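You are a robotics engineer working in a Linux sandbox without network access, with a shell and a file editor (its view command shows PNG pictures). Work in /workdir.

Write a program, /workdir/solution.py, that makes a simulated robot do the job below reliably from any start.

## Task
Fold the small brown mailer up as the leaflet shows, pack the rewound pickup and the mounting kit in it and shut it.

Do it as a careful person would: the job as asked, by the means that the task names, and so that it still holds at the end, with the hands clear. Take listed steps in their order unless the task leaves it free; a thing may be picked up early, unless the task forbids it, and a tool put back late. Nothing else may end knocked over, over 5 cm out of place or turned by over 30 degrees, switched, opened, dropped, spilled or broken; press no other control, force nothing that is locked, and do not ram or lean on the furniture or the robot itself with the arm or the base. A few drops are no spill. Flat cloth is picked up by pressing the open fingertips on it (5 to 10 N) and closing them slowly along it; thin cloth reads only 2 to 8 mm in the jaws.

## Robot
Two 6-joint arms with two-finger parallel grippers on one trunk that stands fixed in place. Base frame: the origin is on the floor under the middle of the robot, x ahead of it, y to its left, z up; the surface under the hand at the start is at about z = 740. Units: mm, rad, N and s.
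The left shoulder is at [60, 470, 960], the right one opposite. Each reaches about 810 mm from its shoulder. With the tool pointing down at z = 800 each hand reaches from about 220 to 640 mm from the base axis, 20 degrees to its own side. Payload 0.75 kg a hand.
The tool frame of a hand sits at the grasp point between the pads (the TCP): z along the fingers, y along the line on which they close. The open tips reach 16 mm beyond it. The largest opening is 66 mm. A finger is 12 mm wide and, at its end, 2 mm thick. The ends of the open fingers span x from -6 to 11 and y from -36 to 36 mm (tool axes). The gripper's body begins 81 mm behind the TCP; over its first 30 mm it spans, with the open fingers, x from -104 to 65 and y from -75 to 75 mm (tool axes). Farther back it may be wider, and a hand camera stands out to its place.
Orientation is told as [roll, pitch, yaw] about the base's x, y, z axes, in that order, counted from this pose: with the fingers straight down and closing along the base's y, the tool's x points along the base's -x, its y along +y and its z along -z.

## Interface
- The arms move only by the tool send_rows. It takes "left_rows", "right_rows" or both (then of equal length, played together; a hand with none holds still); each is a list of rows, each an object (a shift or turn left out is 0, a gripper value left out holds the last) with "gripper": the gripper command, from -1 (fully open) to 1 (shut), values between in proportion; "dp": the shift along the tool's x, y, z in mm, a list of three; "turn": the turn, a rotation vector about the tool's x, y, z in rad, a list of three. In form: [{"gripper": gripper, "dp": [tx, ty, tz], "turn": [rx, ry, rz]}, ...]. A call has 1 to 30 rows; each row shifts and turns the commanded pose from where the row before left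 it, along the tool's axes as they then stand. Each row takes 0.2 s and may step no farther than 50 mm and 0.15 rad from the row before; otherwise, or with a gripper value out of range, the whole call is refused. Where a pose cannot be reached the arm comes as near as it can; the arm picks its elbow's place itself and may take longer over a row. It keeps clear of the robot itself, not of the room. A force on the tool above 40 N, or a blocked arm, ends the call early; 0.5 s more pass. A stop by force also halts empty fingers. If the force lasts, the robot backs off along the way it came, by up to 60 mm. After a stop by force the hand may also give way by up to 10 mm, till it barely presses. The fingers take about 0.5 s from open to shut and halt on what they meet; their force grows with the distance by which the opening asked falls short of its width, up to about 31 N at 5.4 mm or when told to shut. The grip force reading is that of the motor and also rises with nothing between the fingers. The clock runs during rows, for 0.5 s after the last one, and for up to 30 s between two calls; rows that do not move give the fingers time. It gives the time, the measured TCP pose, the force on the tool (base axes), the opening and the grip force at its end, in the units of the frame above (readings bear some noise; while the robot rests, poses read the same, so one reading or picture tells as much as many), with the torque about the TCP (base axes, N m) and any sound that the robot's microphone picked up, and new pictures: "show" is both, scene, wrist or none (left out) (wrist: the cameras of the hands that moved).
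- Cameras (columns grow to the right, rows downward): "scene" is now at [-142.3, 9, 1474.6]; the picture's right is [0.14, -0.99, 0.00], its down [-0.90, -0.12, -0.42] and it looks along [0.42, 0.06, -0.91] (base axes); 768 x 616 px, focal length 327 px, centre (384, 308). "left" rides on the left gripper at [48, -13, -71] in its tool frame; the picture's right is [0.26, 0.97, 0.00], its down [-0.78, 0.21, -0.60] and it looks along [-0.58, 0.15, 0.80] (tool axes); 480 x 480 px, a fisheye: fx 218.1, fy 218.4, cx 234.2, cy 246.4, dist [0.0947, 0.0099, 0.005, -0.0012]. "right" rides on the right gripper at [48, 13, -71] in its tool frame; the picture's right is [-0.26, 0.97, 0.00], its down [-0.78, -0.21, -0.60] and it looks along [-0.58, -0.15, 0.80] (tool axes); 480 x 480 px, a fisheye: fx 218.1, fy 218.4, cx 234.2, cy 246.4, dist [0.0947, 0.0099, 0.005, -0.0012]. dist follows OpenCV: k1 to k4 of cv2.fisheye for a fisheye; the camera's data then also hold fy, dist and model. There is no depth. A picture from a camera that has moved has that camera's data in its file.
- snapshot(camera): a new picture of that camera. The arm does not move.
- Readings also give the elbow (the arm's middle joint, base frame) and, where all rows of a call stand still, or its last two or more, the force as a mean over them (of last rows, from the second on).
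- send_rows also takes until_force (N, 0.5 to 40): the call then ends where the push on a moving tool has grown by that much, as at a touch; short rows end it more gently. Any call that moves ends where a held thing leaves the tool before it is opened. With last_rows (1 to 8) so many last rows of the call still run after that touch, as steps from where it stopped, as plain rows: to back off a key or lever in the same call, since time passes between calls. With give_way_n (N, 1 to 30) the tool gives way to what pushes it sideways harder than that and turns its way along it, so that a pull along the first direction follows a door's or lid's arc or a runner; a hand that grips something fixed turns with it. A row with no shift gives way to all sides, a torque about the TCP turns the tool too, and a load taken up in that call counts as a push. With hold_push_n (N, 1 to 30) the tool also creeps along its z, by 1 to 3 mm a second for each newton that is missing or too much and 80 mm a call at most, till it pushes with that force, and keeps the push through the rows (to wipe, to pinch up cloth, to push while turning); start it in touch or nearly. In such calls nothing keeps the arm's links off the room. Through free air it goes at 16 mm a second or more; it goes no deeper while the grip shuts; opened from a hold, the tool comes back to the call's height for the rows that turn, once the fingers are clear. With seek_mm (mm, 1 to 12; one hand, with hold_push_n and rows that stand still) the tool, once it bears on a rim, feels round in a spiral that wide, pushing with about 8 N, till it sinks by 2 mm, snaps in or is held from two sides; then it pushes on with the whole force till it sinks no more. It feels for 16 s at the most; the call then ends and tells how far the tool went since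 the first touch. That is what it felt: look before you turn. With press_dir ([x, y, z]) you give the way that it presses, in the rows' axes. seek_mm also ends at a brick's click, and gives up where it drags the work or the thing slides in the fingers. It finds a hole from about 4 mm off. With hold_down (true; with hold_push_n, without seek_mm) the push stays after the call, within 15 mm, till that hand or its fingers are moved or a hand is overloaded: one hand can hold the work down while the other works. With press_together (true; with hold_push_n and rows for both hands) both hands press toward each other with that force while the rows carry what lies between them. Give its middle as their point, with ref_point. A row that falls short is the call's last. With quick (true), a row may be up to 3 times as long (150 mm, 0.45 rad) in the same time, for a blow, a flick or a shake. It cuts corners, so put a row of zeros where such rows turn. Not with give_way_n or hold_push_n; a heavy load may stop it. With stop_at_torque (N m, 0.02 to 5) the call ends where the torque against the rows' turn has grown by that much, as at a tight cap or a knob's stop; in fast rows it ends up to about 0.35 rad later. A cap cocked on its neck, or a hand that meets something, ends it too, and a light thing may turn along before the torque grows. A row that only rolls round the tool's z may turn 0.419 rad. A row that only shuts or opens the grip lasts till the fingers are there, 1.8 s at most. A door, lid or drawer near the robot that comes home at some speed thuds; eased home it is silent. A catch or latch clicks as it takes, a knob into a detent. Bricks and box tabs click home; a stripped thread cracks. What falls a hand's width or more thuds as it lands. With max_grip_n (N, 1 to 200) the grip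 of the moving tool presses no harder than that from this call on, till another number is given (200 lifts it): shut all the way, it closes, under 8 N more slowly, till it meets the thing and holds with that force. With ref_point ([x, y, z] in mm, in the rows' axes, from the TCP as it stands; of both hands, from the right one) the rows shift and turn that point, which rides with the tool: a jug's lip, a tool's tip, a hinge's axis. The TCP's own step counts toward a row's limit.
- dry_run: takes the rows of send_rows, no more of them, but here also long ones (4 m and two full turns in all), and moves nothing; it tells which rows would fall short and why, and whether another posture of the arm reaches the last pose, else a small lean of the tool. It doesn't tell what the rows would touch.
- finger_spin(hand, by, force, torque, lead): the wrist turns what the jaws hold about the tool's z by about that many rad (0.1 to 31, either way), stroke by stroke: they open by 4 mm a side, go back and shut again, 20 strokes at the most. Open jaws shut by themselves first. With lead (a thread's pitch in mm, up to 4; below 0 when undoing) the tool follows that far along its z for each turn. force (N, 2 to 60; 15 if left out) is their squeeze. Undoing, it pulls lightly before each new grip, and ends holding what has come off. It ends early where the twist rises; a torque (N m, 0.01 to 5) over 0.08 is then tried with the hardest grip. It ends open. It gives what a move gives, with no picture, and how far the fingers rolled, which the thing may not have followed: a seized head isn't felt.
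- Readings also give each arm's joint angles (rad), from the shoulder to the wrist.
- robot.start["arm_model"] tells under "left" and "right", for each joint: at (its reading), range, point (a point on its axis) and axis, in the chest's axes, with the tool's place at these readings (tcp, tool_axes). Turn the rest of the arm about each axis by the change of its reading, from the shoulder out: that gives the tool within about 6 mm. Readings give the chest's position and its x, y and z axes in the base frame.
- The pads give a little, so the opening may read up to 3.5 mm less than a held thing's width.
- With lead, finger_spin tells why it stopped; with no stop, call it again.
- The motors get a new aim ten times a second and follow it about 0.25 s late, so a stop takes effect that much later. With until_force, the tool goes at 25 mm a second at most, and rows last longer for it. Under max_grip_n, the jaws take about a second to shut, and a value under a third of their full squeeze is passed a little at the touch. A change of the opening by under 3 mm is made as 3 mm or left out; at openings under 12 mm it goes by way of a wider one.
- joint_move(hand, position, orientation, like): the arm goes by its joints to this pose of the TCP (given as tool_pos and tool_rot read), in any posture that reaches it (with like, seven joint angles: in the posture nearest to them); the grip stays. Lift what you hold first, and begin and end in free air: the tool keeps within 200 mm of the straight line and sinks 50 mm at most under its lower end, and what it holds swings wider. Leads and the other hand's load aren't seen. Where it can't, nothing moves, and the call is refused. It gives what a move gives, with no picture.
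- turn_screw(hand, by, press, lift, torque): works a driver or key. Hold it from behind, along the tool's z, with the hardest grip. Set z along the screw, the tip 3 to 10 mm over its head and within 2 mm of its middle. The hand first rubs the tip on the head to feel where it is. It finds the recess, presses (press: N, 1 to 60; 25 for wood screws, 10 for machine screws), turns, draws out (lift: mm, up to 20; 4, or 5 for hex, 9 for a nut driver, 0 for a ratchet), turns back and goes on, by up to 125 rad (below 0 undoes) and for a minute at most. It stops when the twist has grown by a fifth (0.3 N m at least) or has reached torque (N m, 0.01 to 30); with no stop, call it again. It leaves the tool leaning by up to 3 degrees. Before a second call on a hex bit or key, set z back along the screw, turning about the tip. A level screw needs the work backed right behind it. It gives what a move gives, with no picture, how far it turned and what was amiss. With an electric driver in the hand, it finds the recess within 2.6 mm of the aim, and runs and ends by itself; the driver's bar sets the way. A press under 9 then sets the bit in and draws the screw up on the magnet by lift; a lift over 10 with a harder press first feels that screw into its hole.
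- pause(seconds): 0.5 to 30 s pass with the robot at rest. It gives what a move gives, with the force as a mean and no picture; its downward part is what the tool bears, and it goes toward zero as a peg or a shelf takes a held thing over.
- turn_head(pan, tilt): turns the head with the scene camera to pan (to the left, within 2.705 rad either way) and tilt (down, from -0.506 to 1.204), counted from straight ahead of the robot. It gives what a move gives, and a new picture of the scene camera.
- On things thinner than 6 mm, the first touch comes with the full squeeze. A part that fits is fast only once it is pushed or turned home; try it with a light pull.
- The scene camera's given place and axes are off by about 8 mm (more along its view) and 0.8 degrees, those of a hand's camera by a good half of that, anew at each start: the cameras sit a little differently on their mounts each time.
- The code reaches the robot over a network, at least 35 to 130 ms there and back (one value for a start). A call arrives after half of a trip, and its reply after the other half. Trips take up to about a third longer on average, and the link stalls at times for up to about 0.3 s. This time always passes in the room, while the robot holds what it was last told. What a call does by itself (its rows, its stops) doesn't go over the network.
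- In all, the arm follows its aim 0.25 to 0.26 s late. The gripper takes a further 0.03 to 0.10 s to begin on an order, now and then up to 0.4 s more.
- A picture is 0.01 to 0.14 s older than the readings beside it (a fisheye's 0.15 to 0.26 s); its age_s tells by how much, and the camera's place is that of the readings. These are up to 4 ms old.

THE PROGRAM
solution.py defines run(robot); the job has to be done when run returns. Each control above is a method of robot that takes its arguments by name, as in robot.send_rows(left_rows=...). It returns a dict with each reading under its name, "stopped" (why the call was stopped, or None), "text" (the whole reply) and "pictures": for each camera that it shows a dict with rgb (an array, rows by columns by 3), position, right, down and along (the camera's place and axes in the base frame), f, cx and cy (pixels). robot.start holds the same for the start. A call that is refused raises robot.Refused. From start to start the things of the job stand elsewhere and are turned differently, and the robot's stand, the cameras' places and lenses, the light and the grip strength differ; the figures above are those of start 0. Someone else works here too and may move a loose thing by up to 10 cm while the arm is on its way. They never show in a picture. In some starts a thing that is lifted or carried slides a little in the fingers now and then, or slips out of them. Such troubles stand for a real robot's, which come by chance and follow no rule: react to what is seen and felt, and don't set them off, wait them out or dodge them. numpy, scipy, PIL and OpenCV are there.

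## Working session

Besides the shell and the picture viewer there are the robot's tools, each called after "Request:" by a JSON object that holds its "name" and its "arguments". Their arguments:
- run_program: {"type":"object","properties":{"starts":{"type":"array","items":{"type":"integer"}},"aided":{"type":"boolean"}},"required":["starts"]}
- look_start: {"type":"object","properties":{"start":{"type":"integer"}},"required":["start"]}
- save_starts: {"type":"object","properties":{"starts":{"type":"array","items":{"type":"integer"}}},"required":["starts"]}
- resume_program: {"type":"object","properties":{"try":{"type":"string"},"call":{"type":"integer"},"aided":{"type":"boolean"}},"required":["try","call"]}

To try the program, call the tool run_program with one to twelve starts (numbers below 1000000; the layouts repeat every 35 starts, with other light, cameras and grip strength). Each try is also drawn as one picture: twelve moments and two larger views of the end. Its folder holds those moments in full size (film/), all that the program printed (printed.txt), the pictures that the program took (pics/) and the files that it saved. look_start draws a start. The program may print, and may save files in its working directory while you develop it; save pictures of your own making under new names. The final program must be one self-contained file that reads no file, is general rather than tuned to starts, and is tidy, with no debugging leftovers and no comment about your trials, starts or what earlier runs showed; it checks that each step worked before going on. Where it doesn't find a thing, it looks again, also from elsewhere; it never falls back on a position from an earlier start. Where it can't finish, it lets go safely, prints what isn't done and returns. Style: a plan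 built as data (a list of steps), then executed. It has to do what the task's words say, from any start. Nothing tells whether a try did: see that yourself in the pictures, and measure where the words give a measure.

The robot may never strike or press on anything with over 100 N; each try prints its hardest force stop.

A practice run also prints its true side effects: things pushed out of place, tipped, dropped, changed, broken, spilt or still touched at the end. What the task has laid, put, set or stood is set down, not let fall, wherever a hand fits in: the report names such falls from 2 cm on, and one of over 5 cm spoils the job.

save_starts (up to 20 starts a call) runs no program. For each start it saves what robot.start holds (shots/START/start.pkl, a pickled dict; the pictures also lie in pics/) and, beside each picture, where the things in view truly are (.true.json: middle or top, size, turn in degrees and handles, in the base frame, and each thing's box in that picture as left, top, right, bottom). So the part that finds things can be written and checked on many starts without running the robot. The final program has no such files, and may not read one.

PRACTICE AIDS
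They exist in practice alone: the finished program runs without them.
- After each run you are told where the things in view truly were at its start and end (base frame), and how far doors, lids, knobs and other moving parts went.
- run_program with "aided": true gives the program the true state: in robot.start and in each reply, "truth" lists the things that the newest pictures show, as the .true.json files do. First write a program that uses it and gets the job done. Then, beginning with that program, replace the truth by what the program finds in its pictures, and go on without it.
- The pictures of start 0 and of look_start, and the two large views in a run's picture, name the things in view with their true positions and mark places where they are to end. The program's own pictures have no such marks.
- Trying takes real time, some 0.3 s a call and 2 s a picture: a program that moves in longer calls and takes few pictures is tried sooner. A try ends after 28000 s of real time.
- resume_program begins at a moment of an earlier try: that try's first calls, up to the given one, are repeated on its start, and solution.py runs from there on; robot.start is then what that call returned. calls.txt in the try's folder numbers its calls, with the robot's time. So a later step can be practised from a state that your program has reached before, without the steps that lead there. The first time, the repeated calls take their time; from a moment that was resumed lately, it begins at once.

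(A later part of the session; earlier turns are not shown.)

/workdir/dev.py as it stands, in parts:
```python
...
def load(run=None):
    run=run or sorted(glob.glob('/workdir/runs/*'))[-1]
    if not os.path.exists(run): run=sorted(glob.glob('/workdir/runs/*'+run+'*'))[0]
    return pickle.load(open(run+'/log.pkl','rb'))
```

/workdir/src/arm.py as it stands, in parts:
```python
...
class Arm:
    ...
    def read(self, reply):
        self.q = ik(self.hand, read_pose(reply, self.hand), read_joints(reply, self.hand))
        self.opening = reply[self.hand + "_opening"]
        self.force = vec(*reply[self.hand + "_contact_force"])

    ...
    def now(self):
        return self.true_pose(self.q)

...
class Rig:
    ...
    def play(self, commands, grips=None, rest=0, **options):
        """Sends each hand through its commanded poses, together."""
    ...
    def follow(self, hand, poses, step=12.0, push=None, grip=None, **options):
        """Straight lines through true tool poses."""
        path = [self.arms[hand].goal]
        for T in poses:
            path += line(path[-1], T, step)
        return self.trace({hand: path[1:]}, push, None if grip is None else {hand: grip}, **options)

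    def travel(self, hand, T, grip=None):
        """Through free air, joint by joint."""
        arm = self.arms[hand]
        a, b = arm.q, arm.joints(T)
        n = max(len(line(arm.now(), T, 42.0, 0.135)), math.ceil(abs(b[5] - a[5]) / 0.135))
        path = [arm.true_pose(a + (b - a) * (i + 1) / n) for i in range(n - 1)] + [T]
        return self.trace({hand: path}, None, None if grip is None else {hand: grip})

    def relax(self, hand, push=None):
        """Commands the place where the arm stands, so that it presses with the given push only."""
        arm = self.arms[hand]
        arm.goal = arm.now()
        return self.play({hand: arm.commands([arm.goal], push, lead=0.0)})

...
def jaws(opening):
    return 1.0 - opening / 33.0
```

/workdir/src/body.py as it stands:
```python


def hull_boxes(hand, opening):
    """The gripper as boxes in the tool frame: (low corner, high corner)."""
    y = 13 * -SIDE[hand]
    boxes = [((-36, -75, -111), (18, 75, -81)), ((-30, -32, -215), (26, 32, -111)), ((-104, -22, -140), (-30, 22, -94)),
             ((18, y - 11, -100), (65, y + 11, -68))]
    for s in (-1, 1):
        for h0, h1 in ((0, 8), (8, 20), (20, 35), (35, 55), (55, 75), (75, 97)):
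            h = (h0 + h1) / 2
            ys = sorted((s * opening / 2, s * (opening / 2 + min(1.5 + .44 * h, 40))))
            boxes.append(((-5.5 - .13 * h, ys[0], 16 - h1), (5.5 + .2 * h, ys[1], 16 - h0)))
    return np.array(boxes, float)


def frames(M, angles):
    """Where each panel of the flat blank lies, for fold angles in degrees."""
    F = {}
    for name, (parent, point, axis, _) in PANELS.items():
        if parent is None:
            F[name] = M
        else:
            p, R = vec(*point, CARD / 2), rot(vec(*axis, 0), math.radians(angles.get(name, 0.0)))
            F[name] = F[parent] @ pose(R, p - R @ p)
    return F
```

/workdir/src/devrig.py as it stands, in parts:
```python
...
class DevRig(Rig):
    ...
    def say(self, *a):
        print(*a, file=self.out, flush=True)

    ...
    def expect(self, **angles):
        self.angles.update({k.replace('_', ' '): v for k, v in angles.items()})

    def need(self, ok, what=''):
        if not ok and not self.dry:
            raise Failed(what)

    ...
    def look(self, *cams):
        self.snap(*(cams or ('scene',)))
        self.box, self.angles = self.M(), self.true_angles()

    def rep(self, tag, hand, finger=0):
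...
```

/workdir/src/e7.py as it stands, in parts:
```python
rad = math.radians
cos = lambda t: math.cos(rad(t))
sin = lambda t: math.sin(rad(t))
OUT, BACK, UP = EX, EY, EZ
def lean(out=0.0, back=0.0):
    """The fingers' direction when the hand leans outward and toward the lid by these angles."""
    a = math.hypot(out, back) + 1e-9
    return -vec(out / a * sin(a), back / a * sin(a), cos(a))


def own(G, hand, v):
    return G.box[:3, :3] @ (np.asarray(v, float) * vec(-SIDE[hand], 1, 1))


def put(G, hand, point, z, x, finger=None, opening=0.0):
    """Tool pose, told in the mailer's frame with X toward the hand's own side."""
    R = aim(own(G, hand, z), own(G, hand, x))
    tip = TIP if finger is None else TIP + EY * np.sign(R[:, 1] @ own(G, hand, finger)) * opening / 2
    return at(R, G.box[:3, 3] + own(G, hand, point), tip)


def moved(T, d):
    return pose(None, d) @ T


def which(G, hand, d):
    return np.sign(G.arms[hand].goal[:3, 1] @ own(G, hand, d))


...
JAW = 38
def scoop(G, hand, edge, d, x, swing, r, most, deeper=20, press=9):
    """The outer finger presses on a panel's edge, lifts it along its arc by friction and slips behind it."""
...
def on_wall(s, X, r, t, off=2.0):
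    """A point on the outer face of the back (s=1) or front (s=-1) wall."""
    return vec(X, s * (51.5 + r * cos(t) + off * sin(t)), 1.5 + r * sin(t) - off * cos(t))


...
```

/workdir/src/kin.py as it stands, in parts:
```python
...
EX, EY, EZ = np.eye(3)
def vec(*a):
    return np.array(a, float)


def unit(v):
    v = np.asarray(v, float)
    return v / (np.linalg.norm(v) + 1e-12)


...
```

```bash
cd /workdir && cat src/arm.py src/devrig.py
```

```text
LAG = vec(0.003, 0.0095, 0.0075, 0.002, 0.0035, 0.002)
LAG_BY_LOAD = vec(0.0, 0.00125, 0.0, 0.0, 0.0, 0.0)
SAG = vec(0.0, 0.0029, 0.002, 0.0, 0.007, 0.0)
STIFF = vec(200.0, 200.0, 160.0, 40.0, 40.0, 20.0)
TIP = vec(0.0, 0.0, 16.0)


def weight_torque(hand, q):
    T, axes, points = chain(hand, q)
    links = ((0.8, (points[1] + points[2]) / 2, 2), (0.9, (points[2] + points[3]) / 2, 3),
             (0.9, points[3] + T[:3, 2] * 90, 5))
    torque = np.zeros(6)
    for mass, at, n in links:
        lever = at - points[:n]
        torque[:n] += mass * 9.81e-3 * (axes[:n, 1] * lever[:, 0] - axes[:n, 0] * lever[:, 1])
    return torque


def aim(z, x):
    """Axes of a tool that points along z, with its x as near to x as can be."""
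    z = unit(z)
    x = unit(np.asarray(x, float) - z * np.dot(x, z))
    return np.column_stack([x, np.cross(z, x), z])


def at(R, point, tip=TIP):
    return pose(R, np.asarray(point, float) - R @ tip)


def blend(A, B, t):
    w = rotvec(A[:3, :3].T @ B[:3, :3])
    return pose(A[:3, :3] @ rot(w, t), A[:3, 3] + (B[:3, 3] - A[:3, 3]) * t)


def gap(A, B):
    return np.linalg.norm(A[:3, 3] - B[:3, 3]), np.linalg.norm(rotvec(A[:3, :3].T @ B[:3, :3]))


def line(A, B, step, turn=0.1):
    d, a = gap(A, B)
    n = max(1, math.ceil(max(d / step, a / turn)))
    return [blend(A, B, (i + 1) / n) for i in range(n)]


class Arm:
    """One arm: what its readings truly mean, and which commands bring it where it is wanted."""

    def __init__(self, hand, start):
        self.hand = hand
        self.offset = np.zeros(6)
        self.flex = np.zeros(6)
        self.shift = np.zeros(3)
        self.read(start)
        self.command = read_pose(start, hand)
        self.sag = SAG.copy()
        self.goal = self.now()
        self.grip = -1.0

    def read(self, reply):
        self.q = ik(self.hand, read_pose(reply, self.hand), read_joints(reply, self.hand))
        self.opening = reply[self.hand + "_opening"]
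        self.force = vec(*reply[self.hand + "_contact_force"])

    def true_pose(self, q):
        T = fk(self.hand, q + self.offset + self.flex * weight_torque(self.hand, q))
        T[:3, 3] += self.shift
        return T

    def now(self):
        return self.true_pose(self.q)

    def joints(self, T):
        q = ik(self.hand, pose(T[:3, :3], T[:3, 3] - self.shift)) - self.offset
        q = q - self.flex * weight_torque(self.hand, q)
        q[5] = wrap(q[5])
        return q

    def lag(self, q):
        return LAG + LAG_BY_LOAD * np.abs(weight_torque(self.hand, q))

    def strain(self):
        """How far each joint lies short of its command, the weight's part aside."""
        return wrap(ik(self.hand, self.command) - self.q) + self.sag * weight_torque(self.hand, self.q)

    def commands(self, path, push=None, lead=1.0):
        """Commanded poses along a path: each joint is led by its friction, and by a wanted push."""
        before, out = self.q, []
        side = np.clip(self.strain() / self.lag(self.q), -1, 1)
        for T in path:
            q = self.joints(T)
            side = np.clip(side + (q - before) / (LAG * 0.15), -1, 1)
            c = q + self.lag(q) * side * lead - self.sag * weight_torque(self.hand, q)
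            if push is not None:
                c += jacobian(self.hand, q)[:3].T @ push * 1e-3 / STIFF
            out.append(fk(self.hand, np.clip(c, LOW + 0.005, HIGH - 0.005)))
            before = q
        return out


class Rig:
    def __init__(self, robot):
        self.robot = robot
        self.reply = robot.start
        self.arms = {hand: Arm(hand, robot.start) for hand in SIDE}
        self.heard = ""

    def take(self, reply):
        self.reply = reply
        for arm in self.arms.values():
            arm.read(reply)

    def sync(self, hand, T=None):
        """A move by the joints, after which the commanded pose is known."""
        arm = self.arms[hand]
        q = arm.q if T is None else arm.joints(T)
        C = fk(hand, q)
        R = C[:3, :3] @ np.diag([-1.0, 1.0, -1.0])
        angles = [math.atan2(R[2, 1], R[2, 2]), -math.asin(R[2, 0]), math.atan2(R[1, 0], R[0, 0])]
        like = np.insert(q * np.where([1, 0, 0, 1, 0, 1], -SIDE[hand], 1), 2, 0.0)
        arm.command, arm.goal = C, arm.true_pose(q)
        self.take(self.robot.joint_move(hand=hand, position=C[:3, 3].tolist(), orientation=angles,
                                        like=like.tolist()))

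    def play(self, commands, grips=None, rest=0, **options):
        """Sends each hand through its commanded poses, together."""
        grips = grips or {}
        hands = list(dict.fromkeys([*commands, *grips]))
        count = max([len(c) for c in commands.values()] + [1])
        poses = {h: [self.arms[h].command] for h in hands}
        for i in range(count):
            ends = {h: commands[h][min(i, len(commands[h]) - 1)] if h in commands else poses[h][-1] for h in hands}
            parts = max(len(line(poses[h][-1], ends[h], 49.0, 0.147)) for h in hands)
            for h in hands:
                poses[h] += [blend(poses[h][-1], ends[h], (k + 1) / parts) for k in range(parts)]
        for h in hands:
            poses[h] += [poses[h][-1]] * rest
        for first in range(0, len(poses[hands[0]]) - 1, 30):
            rows = {}
            for h in hands:
                part = poses[h][first:first + 31]
                steps = [inv(A) @ B for A, B in zip(part, part[1:])]
                rows[h + "_rows"] = [{"dp": D[:3, 3].tolist(), "turn": rotvec(D[:3, :3]).tolist()} for D in steps]
                if h in grips:
                    self.arms[h].grip = rows[h + "_rows"][0]["gripper"] = float(grips[h])
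                self.arms[h].command = part[-1]
            self.take(self.robot.send_rows(**rows, **options))
            if self.reply["stopped"]:
                for arm in self.arms.values():
                    if arm.hand in hands or "measured" in self.reply["stopped"]:
                        arm.command, arm.goal = read_pose(self.reply, arm.hand), arm.now()
                return False
        return True

    def trace(self, paths, push=None, grips=None, **options):
        """Sends each hand along its path of true tool poses."""
        for hand, path in paths.items():
            self.arms[hand].goal = path[-1]
        return self.play({h: self.arms[h].commands(path, push) for h, path in paths.items()}, grips, **options)

    def follow(self, hand, poses, step=12.0, push=None, grip=None, **options):
        """Straight lines through true tool poses."""
        path = [self.arms[hand].goal]
        for T in poses:
            path += line(path[-1], T, step)
        return self.trace({hand: path[1:]}, push, None if grip is None else {hand: grip}, **options)

    def travel(self, hand, T, grip=None):
        """Through free air, joint by joint."""
        arm = self.arms[hand]
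        a, b = arm.q, arm.joints(T)
        n = max(len(line(arm.now(), T, 42.0, 0.135)), math.ceil(abs(b[5] - a[5]) / 0.135))
        path = [arm.true_pose(a + (b - a) * (i + 1) / n) for i in range(n - 1)] + [T]
        return self.trace({hand: path}, None, None if grip is None else {hand: grip})

    def relax(self, hand, push=None):
        """Commands the place where the arm stands, so that it presses with the given push only."""
        arm = self.arms[hand]
        arm.goal = arm.now()
        return self.play({hand: arm.commands([arm.goal], push, lead=0.0)})

    def settle(self, hand, within=1.2, tries=3):
        """Takes out what is left between the tool and its goal."""
        arm = self.arms[hand]
        for _ in range(tries):
            if np.linalg.norm(apply(arm.now(), TIP) - apply(arm.goal, TIP)) < within:
                return True
            miss = arm.joints(arm.goal) - arm.q
            strain, lag = arm.strain(), arm.lag(arm.q)
            turning = (miss * strain < 0.3 * lag * np.abs(miss)) & (np.abs(miss) > 0.0015)
            step = miss + np.where(turning, np.sign(miss) * lag * 0.9 - strain, 0)
            self.play({hand: [fk(hand, ik(hand, arm.command) + step)]})
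        return False


def jaws(opening):
    return 1.0 - opening / 33.0


import pickle, base64, itertools
CAL7 = {'left': ([0.96, -0.34, -1.33, -2.85, -6.03, 5.51], [0, -0.01, .38, 1.0, -1.42, 0], [-13.05, -2.36, -1.88]),
        'right': ([-0.13, -1.85, 1.13, -1.99, -1.3, 1.97], [0, .09, .18, -.43, -.47, 0], [-3.08, 6.7, -3.44])}
PART = ['rail', 'motor', 'd405', 'cam'] + ['%s%d' % (s, i) for s in '-+' for i in range(6)]


OTHER = {'left': 'right', 'right': 'left'}


class Failed(Exception):
    pass


def short(n):
    return ''.join(w[0] for w in n.split()) if ' ' in n else n


def tname(n):
    return n.replace('small brown mailer', '').replace(' wall', '').replace(' lid', ' ' if 'wing' in n else ' lid').replace(' flap', '').strip().replace('  ', ' ')


def cloud(outline):
    o = np.array(outline, np.float32)
    g = [(x, y) for x in np.arange(o[:, 0].min() + 2, o[:, 0].max(), 5) for y in np.arange(o[:, 1].min() + 2, o[:, 1].max(), 5)
         if cv2.pointPolygonTest(o, (float(x), float(y)), False) >= 0]
    for a, b in zip(o, np.roll(o, -1, 0)):
        g += list(np.linspace(a, b, int(np.linalg.norm(a - b) / 3) + 2))
    return np.c_[np.array(g), np.full(len(g), 1.5)]


CLOUD = {n: cloud(p[3]) for n, p in PANELS.items()}


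def box_gap(boxes, P):
    d = np.maximum(boxes[:, None, 0] - P, P - boxes[:, None, 1])
    return np.where(d.max(-1) < 0, d.max(-1), np.linalg.norm(np.maximum(d, 0), axis=-1)).min(1)


def clashes(hand, T, opening, F, other=None, near=3):
    B, out = hull_boxes(hand, opening), []
    for n, C in (CLOUD.items() if F else ()):
        g = box_gap(B, apply(inv(T) @ F[n], C))
        if g.min() < near:
            out.append('%s/%s' % (short(n), PART[g.argmin()]))
    K = apply(T, np.array([list(itertools.product(*zip(*b))) for b in B[:4]]))
    if K[..., 2].min() < 748:
        out.append('TABLE%.0f' % (K[..., 2].min() - 740))
    p = np.maximum(K[..., 0] - 170, K[..., 2] - 833).min()
    if p < 25:
        out.append('PLATE%.0f' % p)
    if other:
        O = np.vstack([np.array(list(itertools.product(*[np.linspace(l, h, 5) for l, h in zip(*b)]))) for b in hull_boxes(other[0], other[2])])
        g = box_gap(B, apply(inv(T) @ other[1], O))
        if g.min() < 22:
            out.append('HAND%.0f' % g.min())
    return out


class DevRig(Rig):
    def __init__(self, robot):
        Rig.__init__(self, robot)
        self.log, self.tag, self.truth, self.calls, self.step, self.memo = [], '', {}, 0, 0, {}
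        self.out = open('out.txt', 'w')
        self.see(robot.start)
        self.box = self.angles = None
        self.shown = {}
        if STATE and robot.start.get('time', 1) > 0:
            arms, self.truth, self.calls, self.step, self.memo, self.box, self.angles = pickle.loads(base64.b64decode(STATE))
            for h in SIDE:
                self.arms[h].__dict__.update(arms[h])

    def state(self):
        return pickle.dumps(({h: a.__dict__ for h, a in self.arms.items()}, self.truth, self.calls, self.step, self.memo, self.box, self.angles))

    def say(self, *a):
        print(*a, file=self.out, flush=True)

    def cal7(self):
        for h, (o, f, s) in CAL7.items():
            a = self.arms[h]
            a.offset, a.flex, a.shift = vec(*o) * .01, vec(*f) * .01, vec(*s)
            a.goal = a.now()

    def see(self, r):
        for t in r.get('truth') or []:
            self.truth[tname(t['name'])] = dict(t, call=self.calls)

    def take(self, reply):
        Rig.take(self, reply)
        self.calls += 1
        self.see(reply)
        d = {k: v for k, v in reply.items() if k != 'pictures'}
        d.update(tag=self.tag, n=self.calls, cmd={h: a.command.copy() for h, a in self.arms.items()},
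                 goal={h: a.goal.copy() for h, a in self.arms.items()}, now={h: a.now() for h, a in self.arms.items()})
        self.log.append(d)
        extra = [l[:150] for l in reply['text'].split('\n') if not l.startswith(('left', 'right', 'chest', 'head', 'truth', 'time', 'stop'))]
        if reply['stopped'] or extra:
            self.say('   !!', self.calls, (reply['stopped'] or '')[:90], extra)

    dry = False

    def trace(self, paths, push=None, grips=None, **options):
        notes = {}
        F = frames(self.box, self.angles)
        for h, path in paths.items():
            a, o = self.arms[h], self.arms[OTHER[h]]
            op = a.opening if h not in (grips or {}) else (1 - grips[h]) * 33
            for i, T in enumerate(path):
                O = paths[o.hand][min(i, len(paths[o.hand]) - 1)] if o.hand in paths else o.goal
                for c in clashes(h, T, op, F if self.dry else None, (o.hand, O, o.opening)):
                    k = c.rstrip('-0123456789') if c[0].isupper() else c.split('/')[0] + '/' + (c.split('/')[1] if c[-1] not in '0123' else 'finger')
                    if not k.endswith('finger'):
                        notes[h[0] + ':' + k] = min(notes.get(h[0] + ':' + k, 99), float(c[len(k):]) if c[0].isupper() else 0)
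                q = a.joints(T)
                if gap(a.true_pose(q), T)[0] > 1.5 or q[2] < .3:
                    notes[h[0] + ':REACH'] = q[2]
                for j in np.flatnonzero((q < LOW + .06) | (q > HIGH - .06)):
                    notes[h[0] + ':JOINT%d' % j] = q[j]
                if q[4] < .2:
                    notes[h[0] + ':WRIST'] = q[4]
        if notes:
            import sys
            f = sys._getframe(1)
            while f.f_code.co_name in ('follow', 'travel'):
                f = f.f_back
            self.say('   ?? %s:%d' % (f.f_code.co_name, f.f_lineno), ' '.join('%s %.2g' % kv for kv in notes.items()))
        return Rig.trace(self, paths, push, grips, **options)

    def expect(self, **angles):
        self.angles.update({k.replace('_', ' '): v for k, v in angles.items()})

    def need(self, ok, what=''):
        if not ok and not self.dry:
            raise Failed(what)

    def snap(self, *cams):
        for c in cams:
            r = self.robot.snapshot(camera=c)
            self.calls += 1
            self.see(r)
            self.log.append(dict(tag=self.tag, n=self.calls, pics=r['pictures'], truth=r.get('truth'), q={h: a.q.copy() for h, a in self.arms.items()},
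                                 open={h: a.opening for h, a in self.arms.items()}, now={h: a.now() for h, a in self.arms.items()}))

    def M(self):
        t = self.truth['']
        piv = {'front': (0, -51.5), 'back': (0, 51.5), 'left outer': (-83.2, 0), 'right outer': (83.2, 0)}
        A, B = [(0, 0)], [t['centre'][:2]]
        yaws = [math.radians(t['yaw'])]
        for n, p in piv.items():
            u = self.truth.get(n)
            if u and u['call'] == t['call']:
                A.append(p), B.append(u['pivot'][:2])
                yaws.append(yaws[0] + wrap(math.atan2(u['axis'][1], u['axis'][0]) - math.atan2(PANELS[n][2][1], PANELS[n][2][0]) - yaws[0]))
        R = rot(EZ, (yaws[0] + np.mean(yaws[1:] or yaws)) / 2)
        return pose(R, [*(np.array(B) - np.array(A) @ R[:2, :2].T).mean(0), 740])

    def true_angles(self):
        return {n: t['now'] for n, t in self.truth.items() if 'now' in t}

    def look(self, *cams):
        self.snap(*(cams or ('scene',)))
        self.box, self.angles = self.M(), self.true_angles()

    def rep(self, tag, hand, finger=0):
        a, M = self.arms[hand], self.M()
        f = lambda T: apply(inv(M) @ T, TIP + EY * finger * a.opening / 2)
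        ang = {n: t['now'] for n, t in self.truth.items() if abs(t.get('now', 0) - self.shown.get(n, 0)) > 2.5}
        self.shown.update(ang)
        b = self.truth['']
        I = lambda v: ' '.join('%.0f' % x for x in v)
        o = self.arms[OTHER[hand]]
        c = clashes(hand, a.now(), a.opening, frames(M, self.true_angles()), (o.hand, o.now(), o.opening))
        self.say('%3d %-7s %s at %s err %s F %s op %.0f |' % (self.calls, tag, hand[0], I(f(a.now())), I(M[:3, :3].T @ (apply(a.now(), TIP) - apply(a.goal, TIP))), I(M[:3, :3].T @ a.force), a.opening),
                 ' '.join('%s=%.0f' % (short(k), v) for k, v in sorted(ang.items())), '|', I(M[:2, 3]), '%.0f' % b['yaw'], b.get('tilt') or '', ' '.join(c))

    def save(self):
        pickle.dump(self.log, open('log.pkl', 'wb'))

    def steps(self, steps):
        while self.step < len(steps):
            f, *args = steps[self.step]
            self.tag = '%d %s' % (self.step, f.__name__)
            self.say('--', self.tag, args, 'from call', self.calls, 't', self.reply.get('time'))
            f(self, *args)
            self.step += 1
            self.log.append(dict(call=self.calls, state=self.state(), tag=self.tag))


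def run(robot):
    G = DevRig(robot)
    try:
        G.steps(STEPS)
    except Failed as e:
        G.say('FAILED', e)
        G.snap('scene', 'left', 'right')
    finally:
        G.save()
```

```bash
cd /workdir && cat src/e7.py src/e8.py; cat mk dry o
```

```text
rad = math.radians
cos = lambda t: math.cos(rad(t))
sin = lambda t: math.sin(rad(t))
OUT, BACK, UP = EX, EY, EZ


def lean(out=0.0, back=0.0):
    """The fingers' direction when the hand leans outward and toward the lid by these angles."""
    a = math.hypot(out, back) + 1e-9
    return -vec(out / a * sin(a), back / a * sin(a), cos(a))


def own(G, hand, v):
    return G.box[:3, :3] @ (np.asarray(v, float) * vec(-SIDE[hand], 1, 1))


def put(G, hand, point, z, x, finger=None, opening=0.0):
    """Tool pose, told in the mailer's frame with X toward the hand's own side."""
    R = aim(own(G, hand, z), own(G, hand, x))
    tip = TIP if finger is None else TIP + EY * np.sign(R[:, 1] @ own(G, hand, finger)) * opening / 2
    return at(R, G.box[:3, 3] + own(G, hand, point), tip)


def moved(T, d):
    return pose(None, d) @ T


def which(G, hand, d):
    return np.sign(G.arms[hand].goal[:3, 1] @ own(G, hand, d))


def begin(G):
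    G.cal7()
    G.look()
    for h in SIDE:
        G.sync(h, at(aim(-EZ, -EY * SIDE[h]), (330, 230 * SIDE[h], 900)))


def slide(G, hand, A, B, z, push=8):
    """A, B: tool poses with the tips on the table's level."""
    G.travel(hand, moved(A, EZ * (z + 40)), grip=-1)
    G.follow(hand, [moved(A, EZ * (z + 10))], step=15)
    G.follow(hand, [moved(A, EZ * (z - 3))], step=5)
    G.follow(hand, [moved(B, EZ * (z - 2))], step=10, push=-EZ * push); G.rep('slide', hand)
    G.follow(hand, [moved(B, EZ * (z + 70))], step=25)


def board(G, y):
    p, k = G.truth['rewound pickup'], G.truth['mounting kit']
    u = unit(vec(*p['centre']) - k['centre']) * vec(1, 1, 0)
    c = vec(*k['centre'][:2], 740) + u * 45
    R = aim(-EZ, u * np.sign(u[1]))
    slide(G, 'right', at(R, c), at(R, (c[0], y, 740)), 8)
    G.look()
    G.say([G.truth[n]['centre'] + [G.truth[n]['yaw']] for n in ('rewound pickup', 'mounting kit')])


def drag(G, x, y, yaw, pin=(103, 80)):
    W = pose(rot(EZ, rad(yaw)), (x, y, 740))
    for _ in range(3):
        G.look()
        if gap(G.box, W)[0] < 7 and gap(G.box, W)[1] < .03:
            break
        P = lambda h, M, z: at(aim(vec(0, -.4 * SIDE[h], -1), EY * -SIDE[h]), apply(M, (-SIDE[h] * pin[0], pin[1], z)))
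        for h in SIDE:
            G.travel(h, P(h, G.box, 30), grip=1)
        G.trace({h: line(G.arms[h].goal, P(h, G.box, 0), 6) for h in SIDE})
        n = len(line(G.box, W, 8, .04))
        G.trace({h: [P(h, blend(G.box, W, (i + 1) / n), 1) for i in range(n)] for h in SIDE}, -EZ * 8); G.rep('drag', 'left')
        G.box = W
        G.trace({h: line(G.arms[h].goal, P(h, W, 50), 20) for h in SIDE})


def ready(G, hand, x=BACK):
    G.travel(hand, put(G, hand, (190, -10, 120), lean(20), x))


def hold(G, hand, X, Y, z, x, opening=0):
    a = G.arms[hand]
    G.travel(hand, put(G, hand, vec(X, Y, 10) - z * 25, z, x), grip=jaws(opening))
    G.follow(hand, [put(G, hand, (X, Y, 10), z, x), put(G, hand, (X, Y, 2), z, x)], step=6)
    G.relax(hand, -EZ * 25); G.rep('hold', hand)
    G.need(apply(a.now(), TIP)[2] < 740 + 8 + opening * abs(a.now()[2, 1]) / 2, 'hold')


def unhold(G, hand, far=70):
    a = G.arms[hand]
    G.follow(hand, [moved(a.goal, EZ * 10), moved(a.goal, EZ * 10 - a.goal[:3, 2] * far)], step=20)


JAW = 38


def scoop(G, hand, edge, d, x, swing, r, most, deeper=20, press=9):
    """The outer finger presses on a panel's edge, lifts it along its arc by friction and slips behind it."""
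    a, d, swing = G.arms[hand], unit(vec(*d, 0)), vec(*swing, 0)
    P = lambda p, tilt=4, o=JAW: put(G, hand, vec(*edge, 0) + p, d * sin(tilt) - UP * cos(tilt), x, -d, o)
    for attempt in range(5):
        G.look()
        wide = JAW + 2 * (press + 5)
        G.travel(hand, P(UP * 25 - d * 5, 4, wide), grip=jaws(wide))
        f = which(G, hand, -d)
        G.follow(hand, [P(UP * 10 - d * 5, 4, wide), P(UP * -2 - d * 5, 4, wide)], step=4)
        G.relax(hand, -EZ * 4); G.rep('down', hand, f)
        G.play({}, {hand: jaws(JAW)}, rest=1)
        s, backs = 0.0, []
        while s < r * rad(68):
            s += min(3 + s / 10, 8)
            t = math.degrees(s / r)
            rr = r - np.interp(t, [42, 66], [0, deeper])
            G.follow(hand, [P(swing * (r - rr * cos(t)) + d * np.interp(t, [50, 70], [press, 0]) + UP * rr * sin(t), np.interp(t, [15, 50], [4, most]))], step=4)
            backs.append((a.goal[:3, 3] - a.now()[:3, 3]) @ own(G, hand, d))
            if t < 35 and backs[-1] < 2.5 and not G.dry:
                break
        G.say('      pushed back', *['%.0f' % b for b in backs]); G.rep('lifted', hand, f)
        if t > 60:
            return f
        G.follow(hand, [moved(a.goal, own(G, hand, UP * 25 - d * 15))], grip=-1)
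    G.need(False, 'scoop')
    return f


def on_wall(s, X, r, t, off=2.0):
    """A point on the outer face of the back (s=1) or front (s=-1) wall."""
    return vec(X, s * (51.5 + r * cos(t) + off * sin(t)), 1.5 + r * sin(t) - off * cos(t))


def raise_back(G, hand):
    G.look()
    f = scoop(G, hand, (88, 196.3), (-.25, -.97), OUT, (0, -1), 145, 22)
    P = lambda t, r=122: put(G, hand, on_wall(1, 88, r, t), lean(0, np.interp(t, [50, 70, 100], [30, 20, 0])), OUT, BACK, JAW)
    G.follow(hand, [P(t) for t in (70, 80, 90, 100, 110)]); G.rep('110', hand, f)
    G.follow(hand, [P(t) for t in (100, 90, 80, 70, 60, 52)], step=20); G.rep('back', hand, f)
    G.follow(hand, [moved(P(52), own(G, hand, (70, 0, 0)))], step=20); G.rep('off', hand, f)
    G.look()


def crease_back(G, hand, to=178):
    G.look()
    t0 = G.angles['back']
    G.need(t0 > 40)

    def P(t, X=45, off=2.0):
        n = vec(0, sin(t), -cos(t))
        b = np.interp(t, [45, 90, 178], [12, 20, 60])
        z = -(OUT * cos(b) + n * sin(b))
        z = unit(z - UP * np.interp(t, [45, 90, 178], [.35, .3, 0]))
        return put(G, hand, on_wall(1, X, np.interp(t, [90, 160], [105, 70]), t, off), z, vec(0, -cos(t), -sin(t)) * -1)
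    G.travel(hand, P(t0, 160, 25), grip=1); G.rep('beside', hand)
    G.follow(hand, [P(t0, 45, 25)], step=20); G.rep('behind', hand)
    for ts in (np.linspace(t0, 100, 6), np.linspace(100, 150, 6), np.linspace(150, to, 5)):
        G.follow(hand, [P(t) for t in ts]); G.rep('push', hand)
    G.look('scene', OTHER[hand])
    G.follow(hand, [P(t) for t in np.linspace(to, 80, 10)] + [P(80, 45, 20)], step=20); G.rep('back', hand)
    G.follow(hand, [P(80, 170, 20)], step=25); G.rep('off', hand)
    G.look()


def crease_front(G, hand, X=30, to=178):
    G.look()
    f = scoop(G, hand, (X, -110.3), (0, 1), -OUT, (0, 1), 59, 14, 16)
    P = lambda t: put(G, hand, on_wall(-1, X, 42, t), lean(0, -np.interp(t, [70, 130], [14, 38])), -OUT, -BACK, JAW)
    for ts in (np.linspace(70, 120, 6), np.linspace(120, 160, 5), np.linspace(160, to, 4)):
        G.follow(hand, [P(t) for t in ts], step=8); G.rep('push', hand, f)
    G.look('scene', OTHER[hand])
    G.follow(hand, [P(t) for t in np.linspace(to, 78, 10)], step=15); G.rep('back', hand, f)
    G.follow(hand, [moved(P(78), own(G, hand, (0, -8, 40))), moved(P(78), own(G, hand, (100, -8, 50)))], step=25); G.rep('off', hand, f)
    G.look()




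def probe(G, hand, panel, edge, d, x, swing, r, top, trials):
  for close, dz, tilt in trials:
    G.look()
    d = unit(vec(*d[:2], 0))
    a = G.arms[hand]
    z = d * sin(tilt) - UP * cos(tilt)
    P = lambda h: put(G, hand, vec(*edge, h) - d * 5, z, x, -d, 66)
    G.travel(hand, P(25), grip=-1)
    f = which(G, hand, -d)
    G.follow(hand, [P(10), P(-2)], step=4)
    G.relax(hand, -EZ * 4)
    D = own(G, hand, d)
    G.need(a.now()[2, 3] < 762, 'down')
    def state():
        E = apply(frames(G.M(), G.true_angles())[panel], vec(*edge, 0) * vec(-SIDE[hand], 1, 1))
        t = apply(a.now(), TIP + EY * f * a.opening / 2)
        return '%.0f:%.1f/%.0f/%.0f' % (t[2] - 740, E[2] - t[2], (a.goal[:3, 3] - a.now()[:3, 3]) @ D, G.reply[hand + '_gripper_force']), E[2] - t[2] > -4
    G.play({}, {hand: jaws(66 - 2 * (5 + close))}, rest=1)
    out = [state()[0]]
    A = a.goal
    for h in np.arange(dz, top + .1, dz):
        G.follow(hand, [moved(A, own(G, hand, vec(*swing, 0) * (r - math.sqrt(r * r - h * h)) + UP * h))], step=3)
        s, ok = state()
        out.append(s)
        if not ok:
            break
    G.say('OK  ' if ok else 'SLIP', close, dz, tilt, ' '.join(out[:2] + out[2:][-3:]))
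    G.follow(hand, [moved(a.goal, EZ * 10 - D * 10)], grip=-1)


TR = [(c, dz, 4) for dz in (3.5, 14) for c in (7, 10, 7, 10)]
STEPS = [(begin,), (board, -330), (drag, 315, 100, -75), (drag, 345, 110, -45), (ready, 'left', OUT), (hold, 'right', 10, -20, lean(38, -15), -OUT, 40),
         (probe, 'left', 'tuck', (0, 261.5), (0, -1), OUT, (0, -1), 205, 42, TR),
         (probe, 'left', 'left back ear', (92, 107), (0, -1), OUT, (0, -1), 56, 14, TR[:4]),
         (unhold, 'right'), (drag, 330, 100, -75), (drag, 305, 50, -95), (ready, 'left'), (hold, 'right', 30, 20, lean(35), -OUT, 40),
         (probe, 'left', 'left inner', (205.7, 22), (-1, 0), -BACK, (-1, 0), 122, 42, TR),
         ]
#!/usr/bin/env python3
"""mk [-r RUN CALL] files... : builds solution.py; -r embeds the rig's state at that call for resume_program"""
import sys, pickle, glob, base64, py_compile
a = sys.argv[1:]; state = None
if a[0] == '-r':
    L = pickle.load(open(sorted(glob.glob('/workdir/runs/*' + a[1] + '*'))[0] + '/log.pkl', 'rb'))
    state = [d for d in L if d.get('call') == int(a[2])][-1]['state']; a = a[3:]
s = ''.join(open('/workdir/src/' + f).read() for f in a)
if any('dev' in f for f in a):
    s += '\nSTATE = %r\n' % (base64.b64encode(state) if state else None)
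open('/workdir/solution.py', 'w').write(s); py_compile.compile('/workdir/solution.py', doraise=True)
#!/usr/bin/env python3
"""offline check of the steps in solution.py"""
import sys, os, pickle, json, types
os.chdir('/tmp')
exec(compile(open('/workdir/solution.py').read(), 'solution.py', 'exec'))
start = pickle.load(open('/workdir/shots/7/start.pkl', 'rb'))
start['truth'] = json.load(open('/workdir/shots/7/pics/000_scene.true.json'))['things']
start['time'] = 0
SEEN = set()
class Dry(DevRig):
    dry = True
    def say(self, *a):
        s = ' '.join(str(x) for x in a)
        if s.startswith('--'): self.head = s.split('[')[0]
        elif s.startswith('   ??'):
            k = self.head + s.split()[1]
            if k not in SEEN: print(self.head, s[5:])
            SEEN.add(k)
    def snap(self, *c): pass
    def rep(self, *a): pass
    def look(self, *c):
        if self.box is None: self.box, self.angles = self.M(), self.true_angles()
    def sync(self, hand, T=None):
        a = self.arms[hand]
        if T is not None: a.q, a.goal = a.joints(T), T
    def play(self, commands, grips=None, rest=0, **o):
        for h in commands: self.arms[h].q = self.arms[h].joints(self.arms[h].goal)
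        for h, g in (grips or {}).items(): self.arms[h].opening = (1 - g) * 33
        return True
Dry(types.SimpleNamespace(start=start)).steps(STEPS)
#!/bin/bash
cat $(ls -d /workdir/runs/* | tail -1)/out.txt | sed -e "s/array([^)]*)/v/g" | cut -c1-${1:-200}
```

View /workdir/start0/pics/000_scene.png

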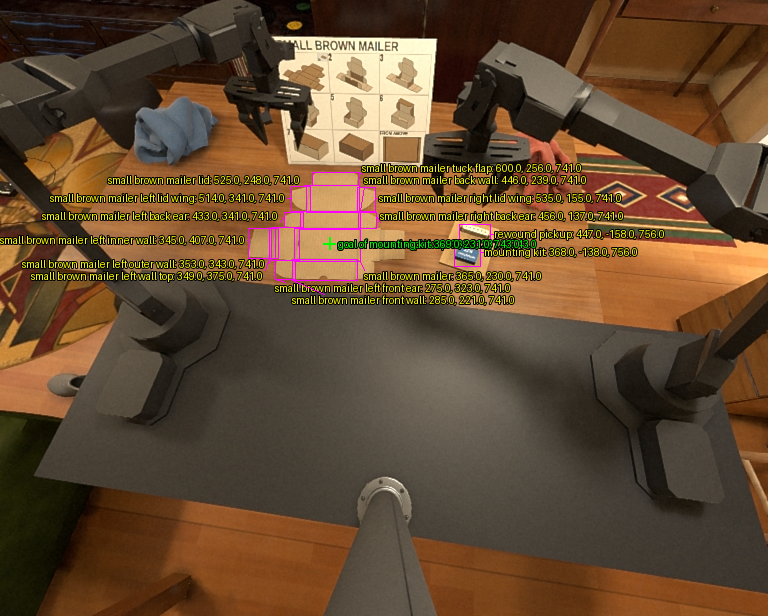

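```bash
cd /workdir && ls v | head -80; ls runs/020_start7 runs/020_start7/film; python3 -c "
import json
d=json.load(open('shots/7/pics/000_scene.true.json'))
for t in d['things']: print(t)
print([k for k in d if k!='things'])
"; cat dev.py pics.py sc.py
```

```text
a.png
all0.png
all1.png
all2.png
b.png
runs/020_start7:
calls.txt
film
film.png
log.pkl
out.txt
pics
printed.txt
solution.py

runs/020_start7/film:
00_0s.png
01_25s.png
02_39s.png
03_72s.png
04_96s.png
05_118s.png
06_133s.png
07_168s.png
08_211s.png
09_236s.png
10_248s.png
11_286s.png
{'name': 'small brown mailer', 'centre': [302.0, 68.0, 741.0], 'size': [166.0, 103.0, 3.0], 'yaw': -88.0, 'tilt': 0, 'foot_top_z': [740.0, 743.0], 'box': [328, 273, 389, 308]}
{'name': 'rewound pickup', 'centre': [410.0, -174.0, 756.0], 'size': [84.0, 22.0, 17.0], 'yaw': 130.0, 'tilt': 0, 'foot_top_z': [748.0, 765.0], 'box': [430, 245, 452, 265]}
{'name': 'small brown mailer inside', 'top': [306.0, 68.0, 743.0], 'size': [122.0, 76.0], 'yaw': -88.0}
{'name': 'mounting kit', 'centre': [347.0, -226.0, 756.0], 'size': [56.0, 40.0, 16.0], 'yaw': 130.0, 'tilt': 0, 'foot_top_z': [748.0, 764.0], 'box': [449, 260, 474, 283]}
{'name': 'small brown mailer back wall', 'centre': [383.0, 71.0, 741.0], 'moves': 'turns', 'axis': [0.04, -1.0, 0.0], 'pivot': [354.0, 70.0, 741.0], 'now': -0.0, 'shut_open': [90.0, 0.0], 'box': [329, 256, 386, 276]}
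{'name': 'small brown mailer left back ear', 'centre': [378.0, 173.0, 741.0], 'handles': [[374.0, 190.0, 741.0]], 'moves': 'turns', 'axis': [1.0, 0.04, 0.0], 'pivot': [381.0, 151.0, 741.0], 'now': 0.0, 'shut_open': [90.0, 0.0], 'box': [313, 260, 330, 276]}
{'name': 'small brown mailer left outer wall', 'centre': [298.0, 181.0, 741.0], 'moves': 'turns', 'axis': [1.0, 0.04, 0.0], 'pivot': [299.0, 151.0, 741.0], 'now': -0.0, 'shut_open': [90.0, 0.0], 'box': [305, 276, 328, 310]}
{'name': 'small brown mailer front wall', 'centre': [222.0, 65.0, 741.0], 'moves': 'turns', 'axis': [-0.04, 1.0, 0.0], 'pivot': [251.0, 66.0, 741.0], 'now': 0.0, 'shut_open': [90.0, 0.0], 'box': [328, 305, 388, 317]}
{'name': 'small brown mailer left wall top', 'centre': [297.0, 214.0, 741.0], 'moves': 'turns', 'axis': [1.0, 0.04, 0.0], 'pivot': [297.0, 210.0, 741.0], 'now': -0.0, 'shut_open': [90.0, 0.0], 'box': [303, 278, 308, 309]}
{'name': 'small brown mailer left front ear', 'centre': [219.0, 168.0, 741.0], 'handles': [[222.0, 185.0, 741.0]], 'moves': 'turns', 'axis': [1.0, 0.04, 0.0], 'pivot': [218.0, 145.0, 741.0], 'now': -0.0, 'shut_open': [90.0, 0.0], 'box': [311, 309, 329, 317]}
{'name': 'small brown mailer lid', 'centre': [463.0, 74.0, 741.0], 'moves': 'turns', 'axis': [0.04, -1.0, 0.0], 'pivot': [413.0, 72.0, 741.0], 'now': -0.0, 'shut_open': [90.0, 0.0], 'box': [332, 230, 381, 259]}
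{'name': 'small brown mailer right back ear', 'centre': [385.0, -31.0, 741.0], 'handles': [[382.0, -48.0, 741.0]], 'moves': 'turns', 'axis': [-1.0, -0.04, 0.0], 'pivot': [387.0, -9.0, 741.0], 'now': 0.0, 'shut_open': [90.0, 0.0], 'box': [384, 257, 401, 272]}
{'name': 'small brown mailer left lid wing', 'centre': [459.0, 167.0, 741.0], 'handles': [[469.0, 188.0, 741.0]], 'moves': 'turns', 'axis': [1.0, 0.04, 0.0], 'pivot': [458.0, 146.0, 741.0], 'now': 0.0, 'shut_open': [90.0, 0.0], 'box': [316, 235, 333, 259]}
{'name': 'small brown mailer left inner wall', 'centre': [296.0, 246.0, 741.0], 'handles': [[295.0, 267.0, 741.0]], 'moves': 'turns', 'axis': [1.0, 0.04, 0.0], 'pivot': [297.0, 217.0, 741.0], 'now': -0.0, 'shut_open': [90.0, 0.0], 'box': [282, 278, 305, 309]}
{'name': 'small brown mailer right outer wall', 'centre': [306.0, -45.0, 741.0], 'moves': 'turns', 'axis': [-1.0, -0.04, 0.0], 'pivot': [305.0, -15.0, 741.0], 'now': -0.0, 'shut_open': [90.0, 0.0], 'box': [386, 271, 411, 305]}
{'name': 'small brown mailer right front ear', 'centre': [226.0, -37.0, 741.0], 'handles': [[231.0, -54.0, 741.0]], 'moves': 'turns', 'axis': [-1.0, -0.04, 0.0], 'pivot': [223.0, -15.0, 741.0], 'now': -0.0, 'shut_open': [90.0, 0.0], 'box': [388, 305, 406, 315]}
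['time_s']
import pickle, json, glob, os
exec(open('/workdir/src/kin.py').read()); exec(open('/workdir/src/cam.py').read())
np.set_printoptions(precision=2,suppress=True,linewidth=200)
MID={'':(0,0),'back wall':(0,81),'front wall':(0,-80.8),'left back ear':(-102.4,79.5),'left front ear':(-102.4,-79.5),'right back ear':(102.4,79.5),'right front ear':(102.4,-79.5),
'left inner wall':(-177.7,0),'right inner wall':(177.7,0),'left outer wall':(-113,0),'right outer wall':(113,0),'left wall top':(-145.7,0),'right wall top':(145.7,0),'lid':(0,160.4),'left lid wing':(-93.3,160.8),'right lid wing':(93.3,160.8),'tuck flap':(0,236)}
def flat_truth(things):
    A=[];B=[]
    for t in things:
        n=t['name']
        if n.startswith('small brown mailer') and n[19:] in MID: A.append(MID[n[19:]]);B.append(t['centre'][:2])
    A=np.array(A,float);B=np.array(B,float);a=A-A.mean(0);b=B-B.mean(0)
    th=math.atan2((a[:,0]*b[:,1]-a[:,1]*b[:,0]).sum(),(a*b).sum())
    R=rot(EZ,th); return pose(R,np.r_[B.mean(0)-R[:2,:2]@A.mean(0),740])
def shot(i):
    d=pickle.load(open(f'/workdir/shots/{i}/start.pkl','rb'))
    th=[t for c in ['scene','left','right'] for t in json.load(open(f'/workdir/shots/{i}/pics/000_{c}.true.json'))['things']]
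    return d,th
def rectify(v,M,T=None,z=3,s=2.5,xr=(-230,230),yr=(-140,290)):
    X,Y=np.meshgrid(np.arange(xr[0],xr[1],1/s),np.arange(yr[1],yr[0],-1/s))
    uv=v.project(apply(M,np.stack([X,Y,X*0+z],-1)),T).astype(np.float32)
    return cv2.remap(v.rgb,uv[...,0],uv[...,1],cv2.INTER_CUBIC)
def save(name,rgb): cv2.imwrite('/workdir/v/'+name+'.png',np.ascontiguousarray(rgb[...,::-1]))
def grid(ims,n):
    ims=list(ims)
    while len(ims)%n: ims.append(ims[0]*0)
    return np.vstack([np.hstack(ims[i:i+n]) for i in range(0,len(ims),n)])
exec(open('/workdir/src/model.py').read())
exec(open('/workdir/src/arm.py').read())
def load(run=None):
    run=run or sorted(glob.glob('/workdir/runs/*'))[-1]
    if not os.path.exists(run): run=sorted(glob.glob('/workdir/runs/*'+run+'*'))[0]
    return pickle.load(open(run+'/log.pkl','rb'))
exec(open('/workdir/dev.py').read())
import sys
L=load(sys.argv[1] if sys.argv[1]!='-' else None);ims=[]
S=int(sys.argv[3]) if len(sys.argv)>3 else 400
for i,d in enumerate(L):
    for c,p in d.get('pics',{}).items():
        im=p['rgb']
        if c=='scene':
            u=View(p).project([350,190,790]).astype(int);im=im[max(u[1]-130,0):max(u[1]-130,0)+240,u[0]-120:u[0]+120]
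        im=cv2.resize(im,(S,S),interpolation=cv2.INTER_AREA if c!='scene' else cv2.INTER_CUBIC).copy()
        cv2.putText(im,'%d %s %s'%(d.get('n',i+1),c[0],d['tag']),(3,16),0,.55,(0,255,255),2);ims.append(im)
a,b=(sys.argv[2].split(':') if len(sys.argv)>2 else ('',''))
ims=ims[int(a or 0):int(b or 999)]
save('a',grid(ims,max(1,min(len(ims),1700//S))))
import sys
exec(open('/workdir/dev.py').read()); exec(open('/workdir/src/body.py').read())
def tname(n): return n.replace('small brown mailer', '').replace(' wall', '').replace(' lid', ' ' if 'wing' in n else ' lid').replace(' flap', '').strip().replace('  ', ' ')
L=load(sys.argv[1]); a,b=int(sys.argv[2]),int(sys.argv[3]); h=sys.argv[4]
for d in L:
    if 'cmd' in d and a<=d['n']<=b:
        tr={tname(t['name']):t for t in d.get('truth') or []}
        T=d['now'][h]; o=d[h+'_opening']
        print(d['n'],d['time'],'tips',apply(T,TIP+EY*o/2)-(0,0,740),apply(T,TIP-EY*o/2)-(0,0,740),'err',T[:3,3]-d['goal'][h][:3,3],o,d[h+'_gripper_force'],{k:t['now'] for k,t in tr.items() if abs(t.get('now',0))>.15},tr['']['centre'][:2])
```

```bash
cd /workdir && python3 - <<'E'
s=open('src/e7.py').read()
a=s.index('def scoop('); b=s.index('def on_wall')
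s=s[:a]+'''def scoop(G, hand, edge, d, x, swing, r, top=68, most=14, deeper=20, press=9, clear=5):
    """The outer finger presses on a panel's edge, lifts it along its arc by friction and slips behind it."""
    a, d, swing = G.arms[hand], unit(vec(*d, 0)), vec(*swing, 0)
    P = lambda p, tilt=4, o=JAW: put(G, hand, vec(*edge, 0) + p, d * sin(tilt) - UP * cos(tilt), x, -d, o)
    for attempt in range(5):
        G.look()
        wide = JAW + 2 * (press + clear)
        G.travel(hand, P(UP * 25 - d * clear, 4, wide), grip=jaws(wide))
        f = which(G, hand, -d)
        G.follow(hand, [P(UP * 10 - d * clear, 4, wide), P(UP * -2 - d * clear, 4, wide)], step=4)
        G.relax(hand, -EZ * 4); G.rep('down', hand, f)
        G.play({}, {hand: jaws(JAW)}, rest=1)
        s, backs = 0.0, []
        while s < r * rad(top):
            s += min(3 + s / 10, 8)
            t = math.degrees(s / r)
            rr = r - np.interp(t, [42, 66], [0, deeper])
            G.follow(hand, [P(swing * (r - rr * cos(t)) + d * np.interp(t, [50, 70], [press, 0]) + UP * rr * sin(t), np.interp(t, [15, 50], [4, most]))], step=4)
            backs.append((a.goal[:3, 3] - a.now()[:3, 3]) @ own(G, hand, d))
            if t < 35 and backs[-1] < 2.5 and not G.dry:
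                break
        G.say('      pushed back', *['%.0f' % b for b in backs]); G.rep('lifted', hand, f)
        if t > 36:
            return f
        G.follow(hand, [moved(a.goal, own(G, hand, UP * 25 - d * 10))])
    G.need(False, 'scoop')
    return f


'''+s[b:]
a=s.index('def raise_back('); b=s.index('def crease_back')
s=s[:a]+'''def start_back(G, hand):
    f = scoop(G, hand, (94, 106.7), (0, -1), OUT, (0, -1), 55, top=42, most=4, deeper=0)
    a = G.arms[hand]
    G.follow(hand, [moved(a.goal, own(G, hand, (25, 4, 0))), moved(a.goal, own(G, hand, (60, 4, 10)))], step=10); G.rep('out', hand, f)
    G.expect(back=15)
    G.look()


def raise_back(G, hand):
    G.look()
    t0 = G.angles['back']
    G.need(t0 > 6)
    P = lambda t, r=122, off=2, X=88: put(G, hand, on_wall(1, X, r, t, off), lean(0, np.interp(t, [50, 70, 100], [30, 20, 0])), OUT, BACK, 66)
    G.follow(hand, [moved(G.arms[hand].goal, EZ * 40)], step=25)
    G.travel(hand, P(t0, 160, -40), grip=-1)
    f = which(G, hand, BACK)
    G.follow(hand, [P(t0, 160, 14), P(t0, 135, 14)]); G.rep('under', hand, f)
    G.follow(hand, [P(t, np.interp(t, [t0, 60], [135, 122]), np.interp(t, [t0, 70], [14, 2])) for t in np.linspace(t0, 70, 6)]); G.rep('70', hand, f)
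    G.follow(hand, [P(t) for t in (80, 90, 100, 110)]); G.rep('110', hand, f)
    G.follow(hand, [P(t) for t in (100, 90, 80, 70, 60, 52)], step=20); G.rep('back', hand, f)
    G.follow(hand, [moved(P(52), own(G, hand, (70, 0, 0)))], step=20); G.rep('off', hand, f)
    G.expect(back=55)
    G.look()


'''+s[b:]
s=s.replace("59, 14, 16)","59, most=14, deeper=16)")
s=s.replace("G.rep('off', hand)\n    G.look()\n\n\ndef crease_front","G.rep('off', hand)\n    G.expect(back=90)\n    G.look()\n\n\ndef crease_front")
open('src/e7.py','w').write(s)
open('src/e8.py','w').write('''

STEPS = [(begin,), (board, -330), (drag, 300, 20, -90), (ready, 'left', OUT), (hold, 'right', -55, -25, lean(38), -OUT, 30),
         (start_back, 'left'), (unhold, 'right'), (hold, 'right', 30, -30, lean(38), -OUT, 30), (raise_back, 'left'), (unhold, 'right'),
         (drag, 380, 10, -90, (125, -15)), (ready, 'left'), (hold, 'right', 165, 0, lean(25), -OUT, 60), (crease_back, 'left'),
         (unhold, 'right'), (hold, 'right', 55, 26, lean(45), BACK, 0), (crease_front, 'left'),
         ]
''')
E
./mk -r 015 9 kin.py cam.py model.py body.py arm.py devrig.py e7.py e8.py && ./dry
```

```text
-- 1 board   slide:648 r:JOINT5 3.1
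-- 1 board   slide:649 r:JOINT5 3.1
-- 1 board   slide:650 r:JOINT5 3.1
-- 1 board   slide:651 r:JOINT5 3
-- 5 start_back   scoop:708 l:HAND 20
-- 5 start_back   scoop:710 l:HAND 12
-- 5 start_back   scoop:718 l:HAND 12
-- 8 raise_back   raise_back:749 l:REACH 0.2 l:JOINT1 1.3 l:JOINT4 2.2
-- 8 raise_back   raise_back:751 l:REACH 0.2 l:JOINT1 1.4
-- 8 raise_back   raise_back:752 l:REACH 0.2 l:JOINT1 1.2
-- 9 unhold   unhold:695 r:PLATE 25
-- 10 drag   drag:673 l:tuck/d405 0
-- 13 crease_back   crease_back:771 l:TABLE -0
-- 13 crease_back   crease_back:772 l:TABLE -0 l:lw/+4 0 l:lw/+5 0
-- 13 crease_back   crease_back:774 l:lw/+4 0 l:TABLE 7 l:lw/-4 0 l:lw/-5 0 l:lw/rail 0
-- 13 crease_back   crease_back:776 l:lw/d405 0 l:lw/rail 0 l:lw/-5 0 l:lw/-4 0
-- 13 crease_back   crease_back:777 l:lw/-4 0
-- 15 hold   hold:687 r:rw/-5 0
-- 15 hold   hold:688 r:rw/-5 0 r:rw/motor 0 r:rbe/+5 0
-- 16 crease_front   scoop:708 l:lw/cam 0 l:lbe/-4 0 l:lw/-5 0 l:lbe/-5 0 l:lw/rail 0
-- 16 crease_front   crease_front:787 l:JOINT5 3.1
-- 16 crease_front   crease_front:789 l:JOINT5 -3
```

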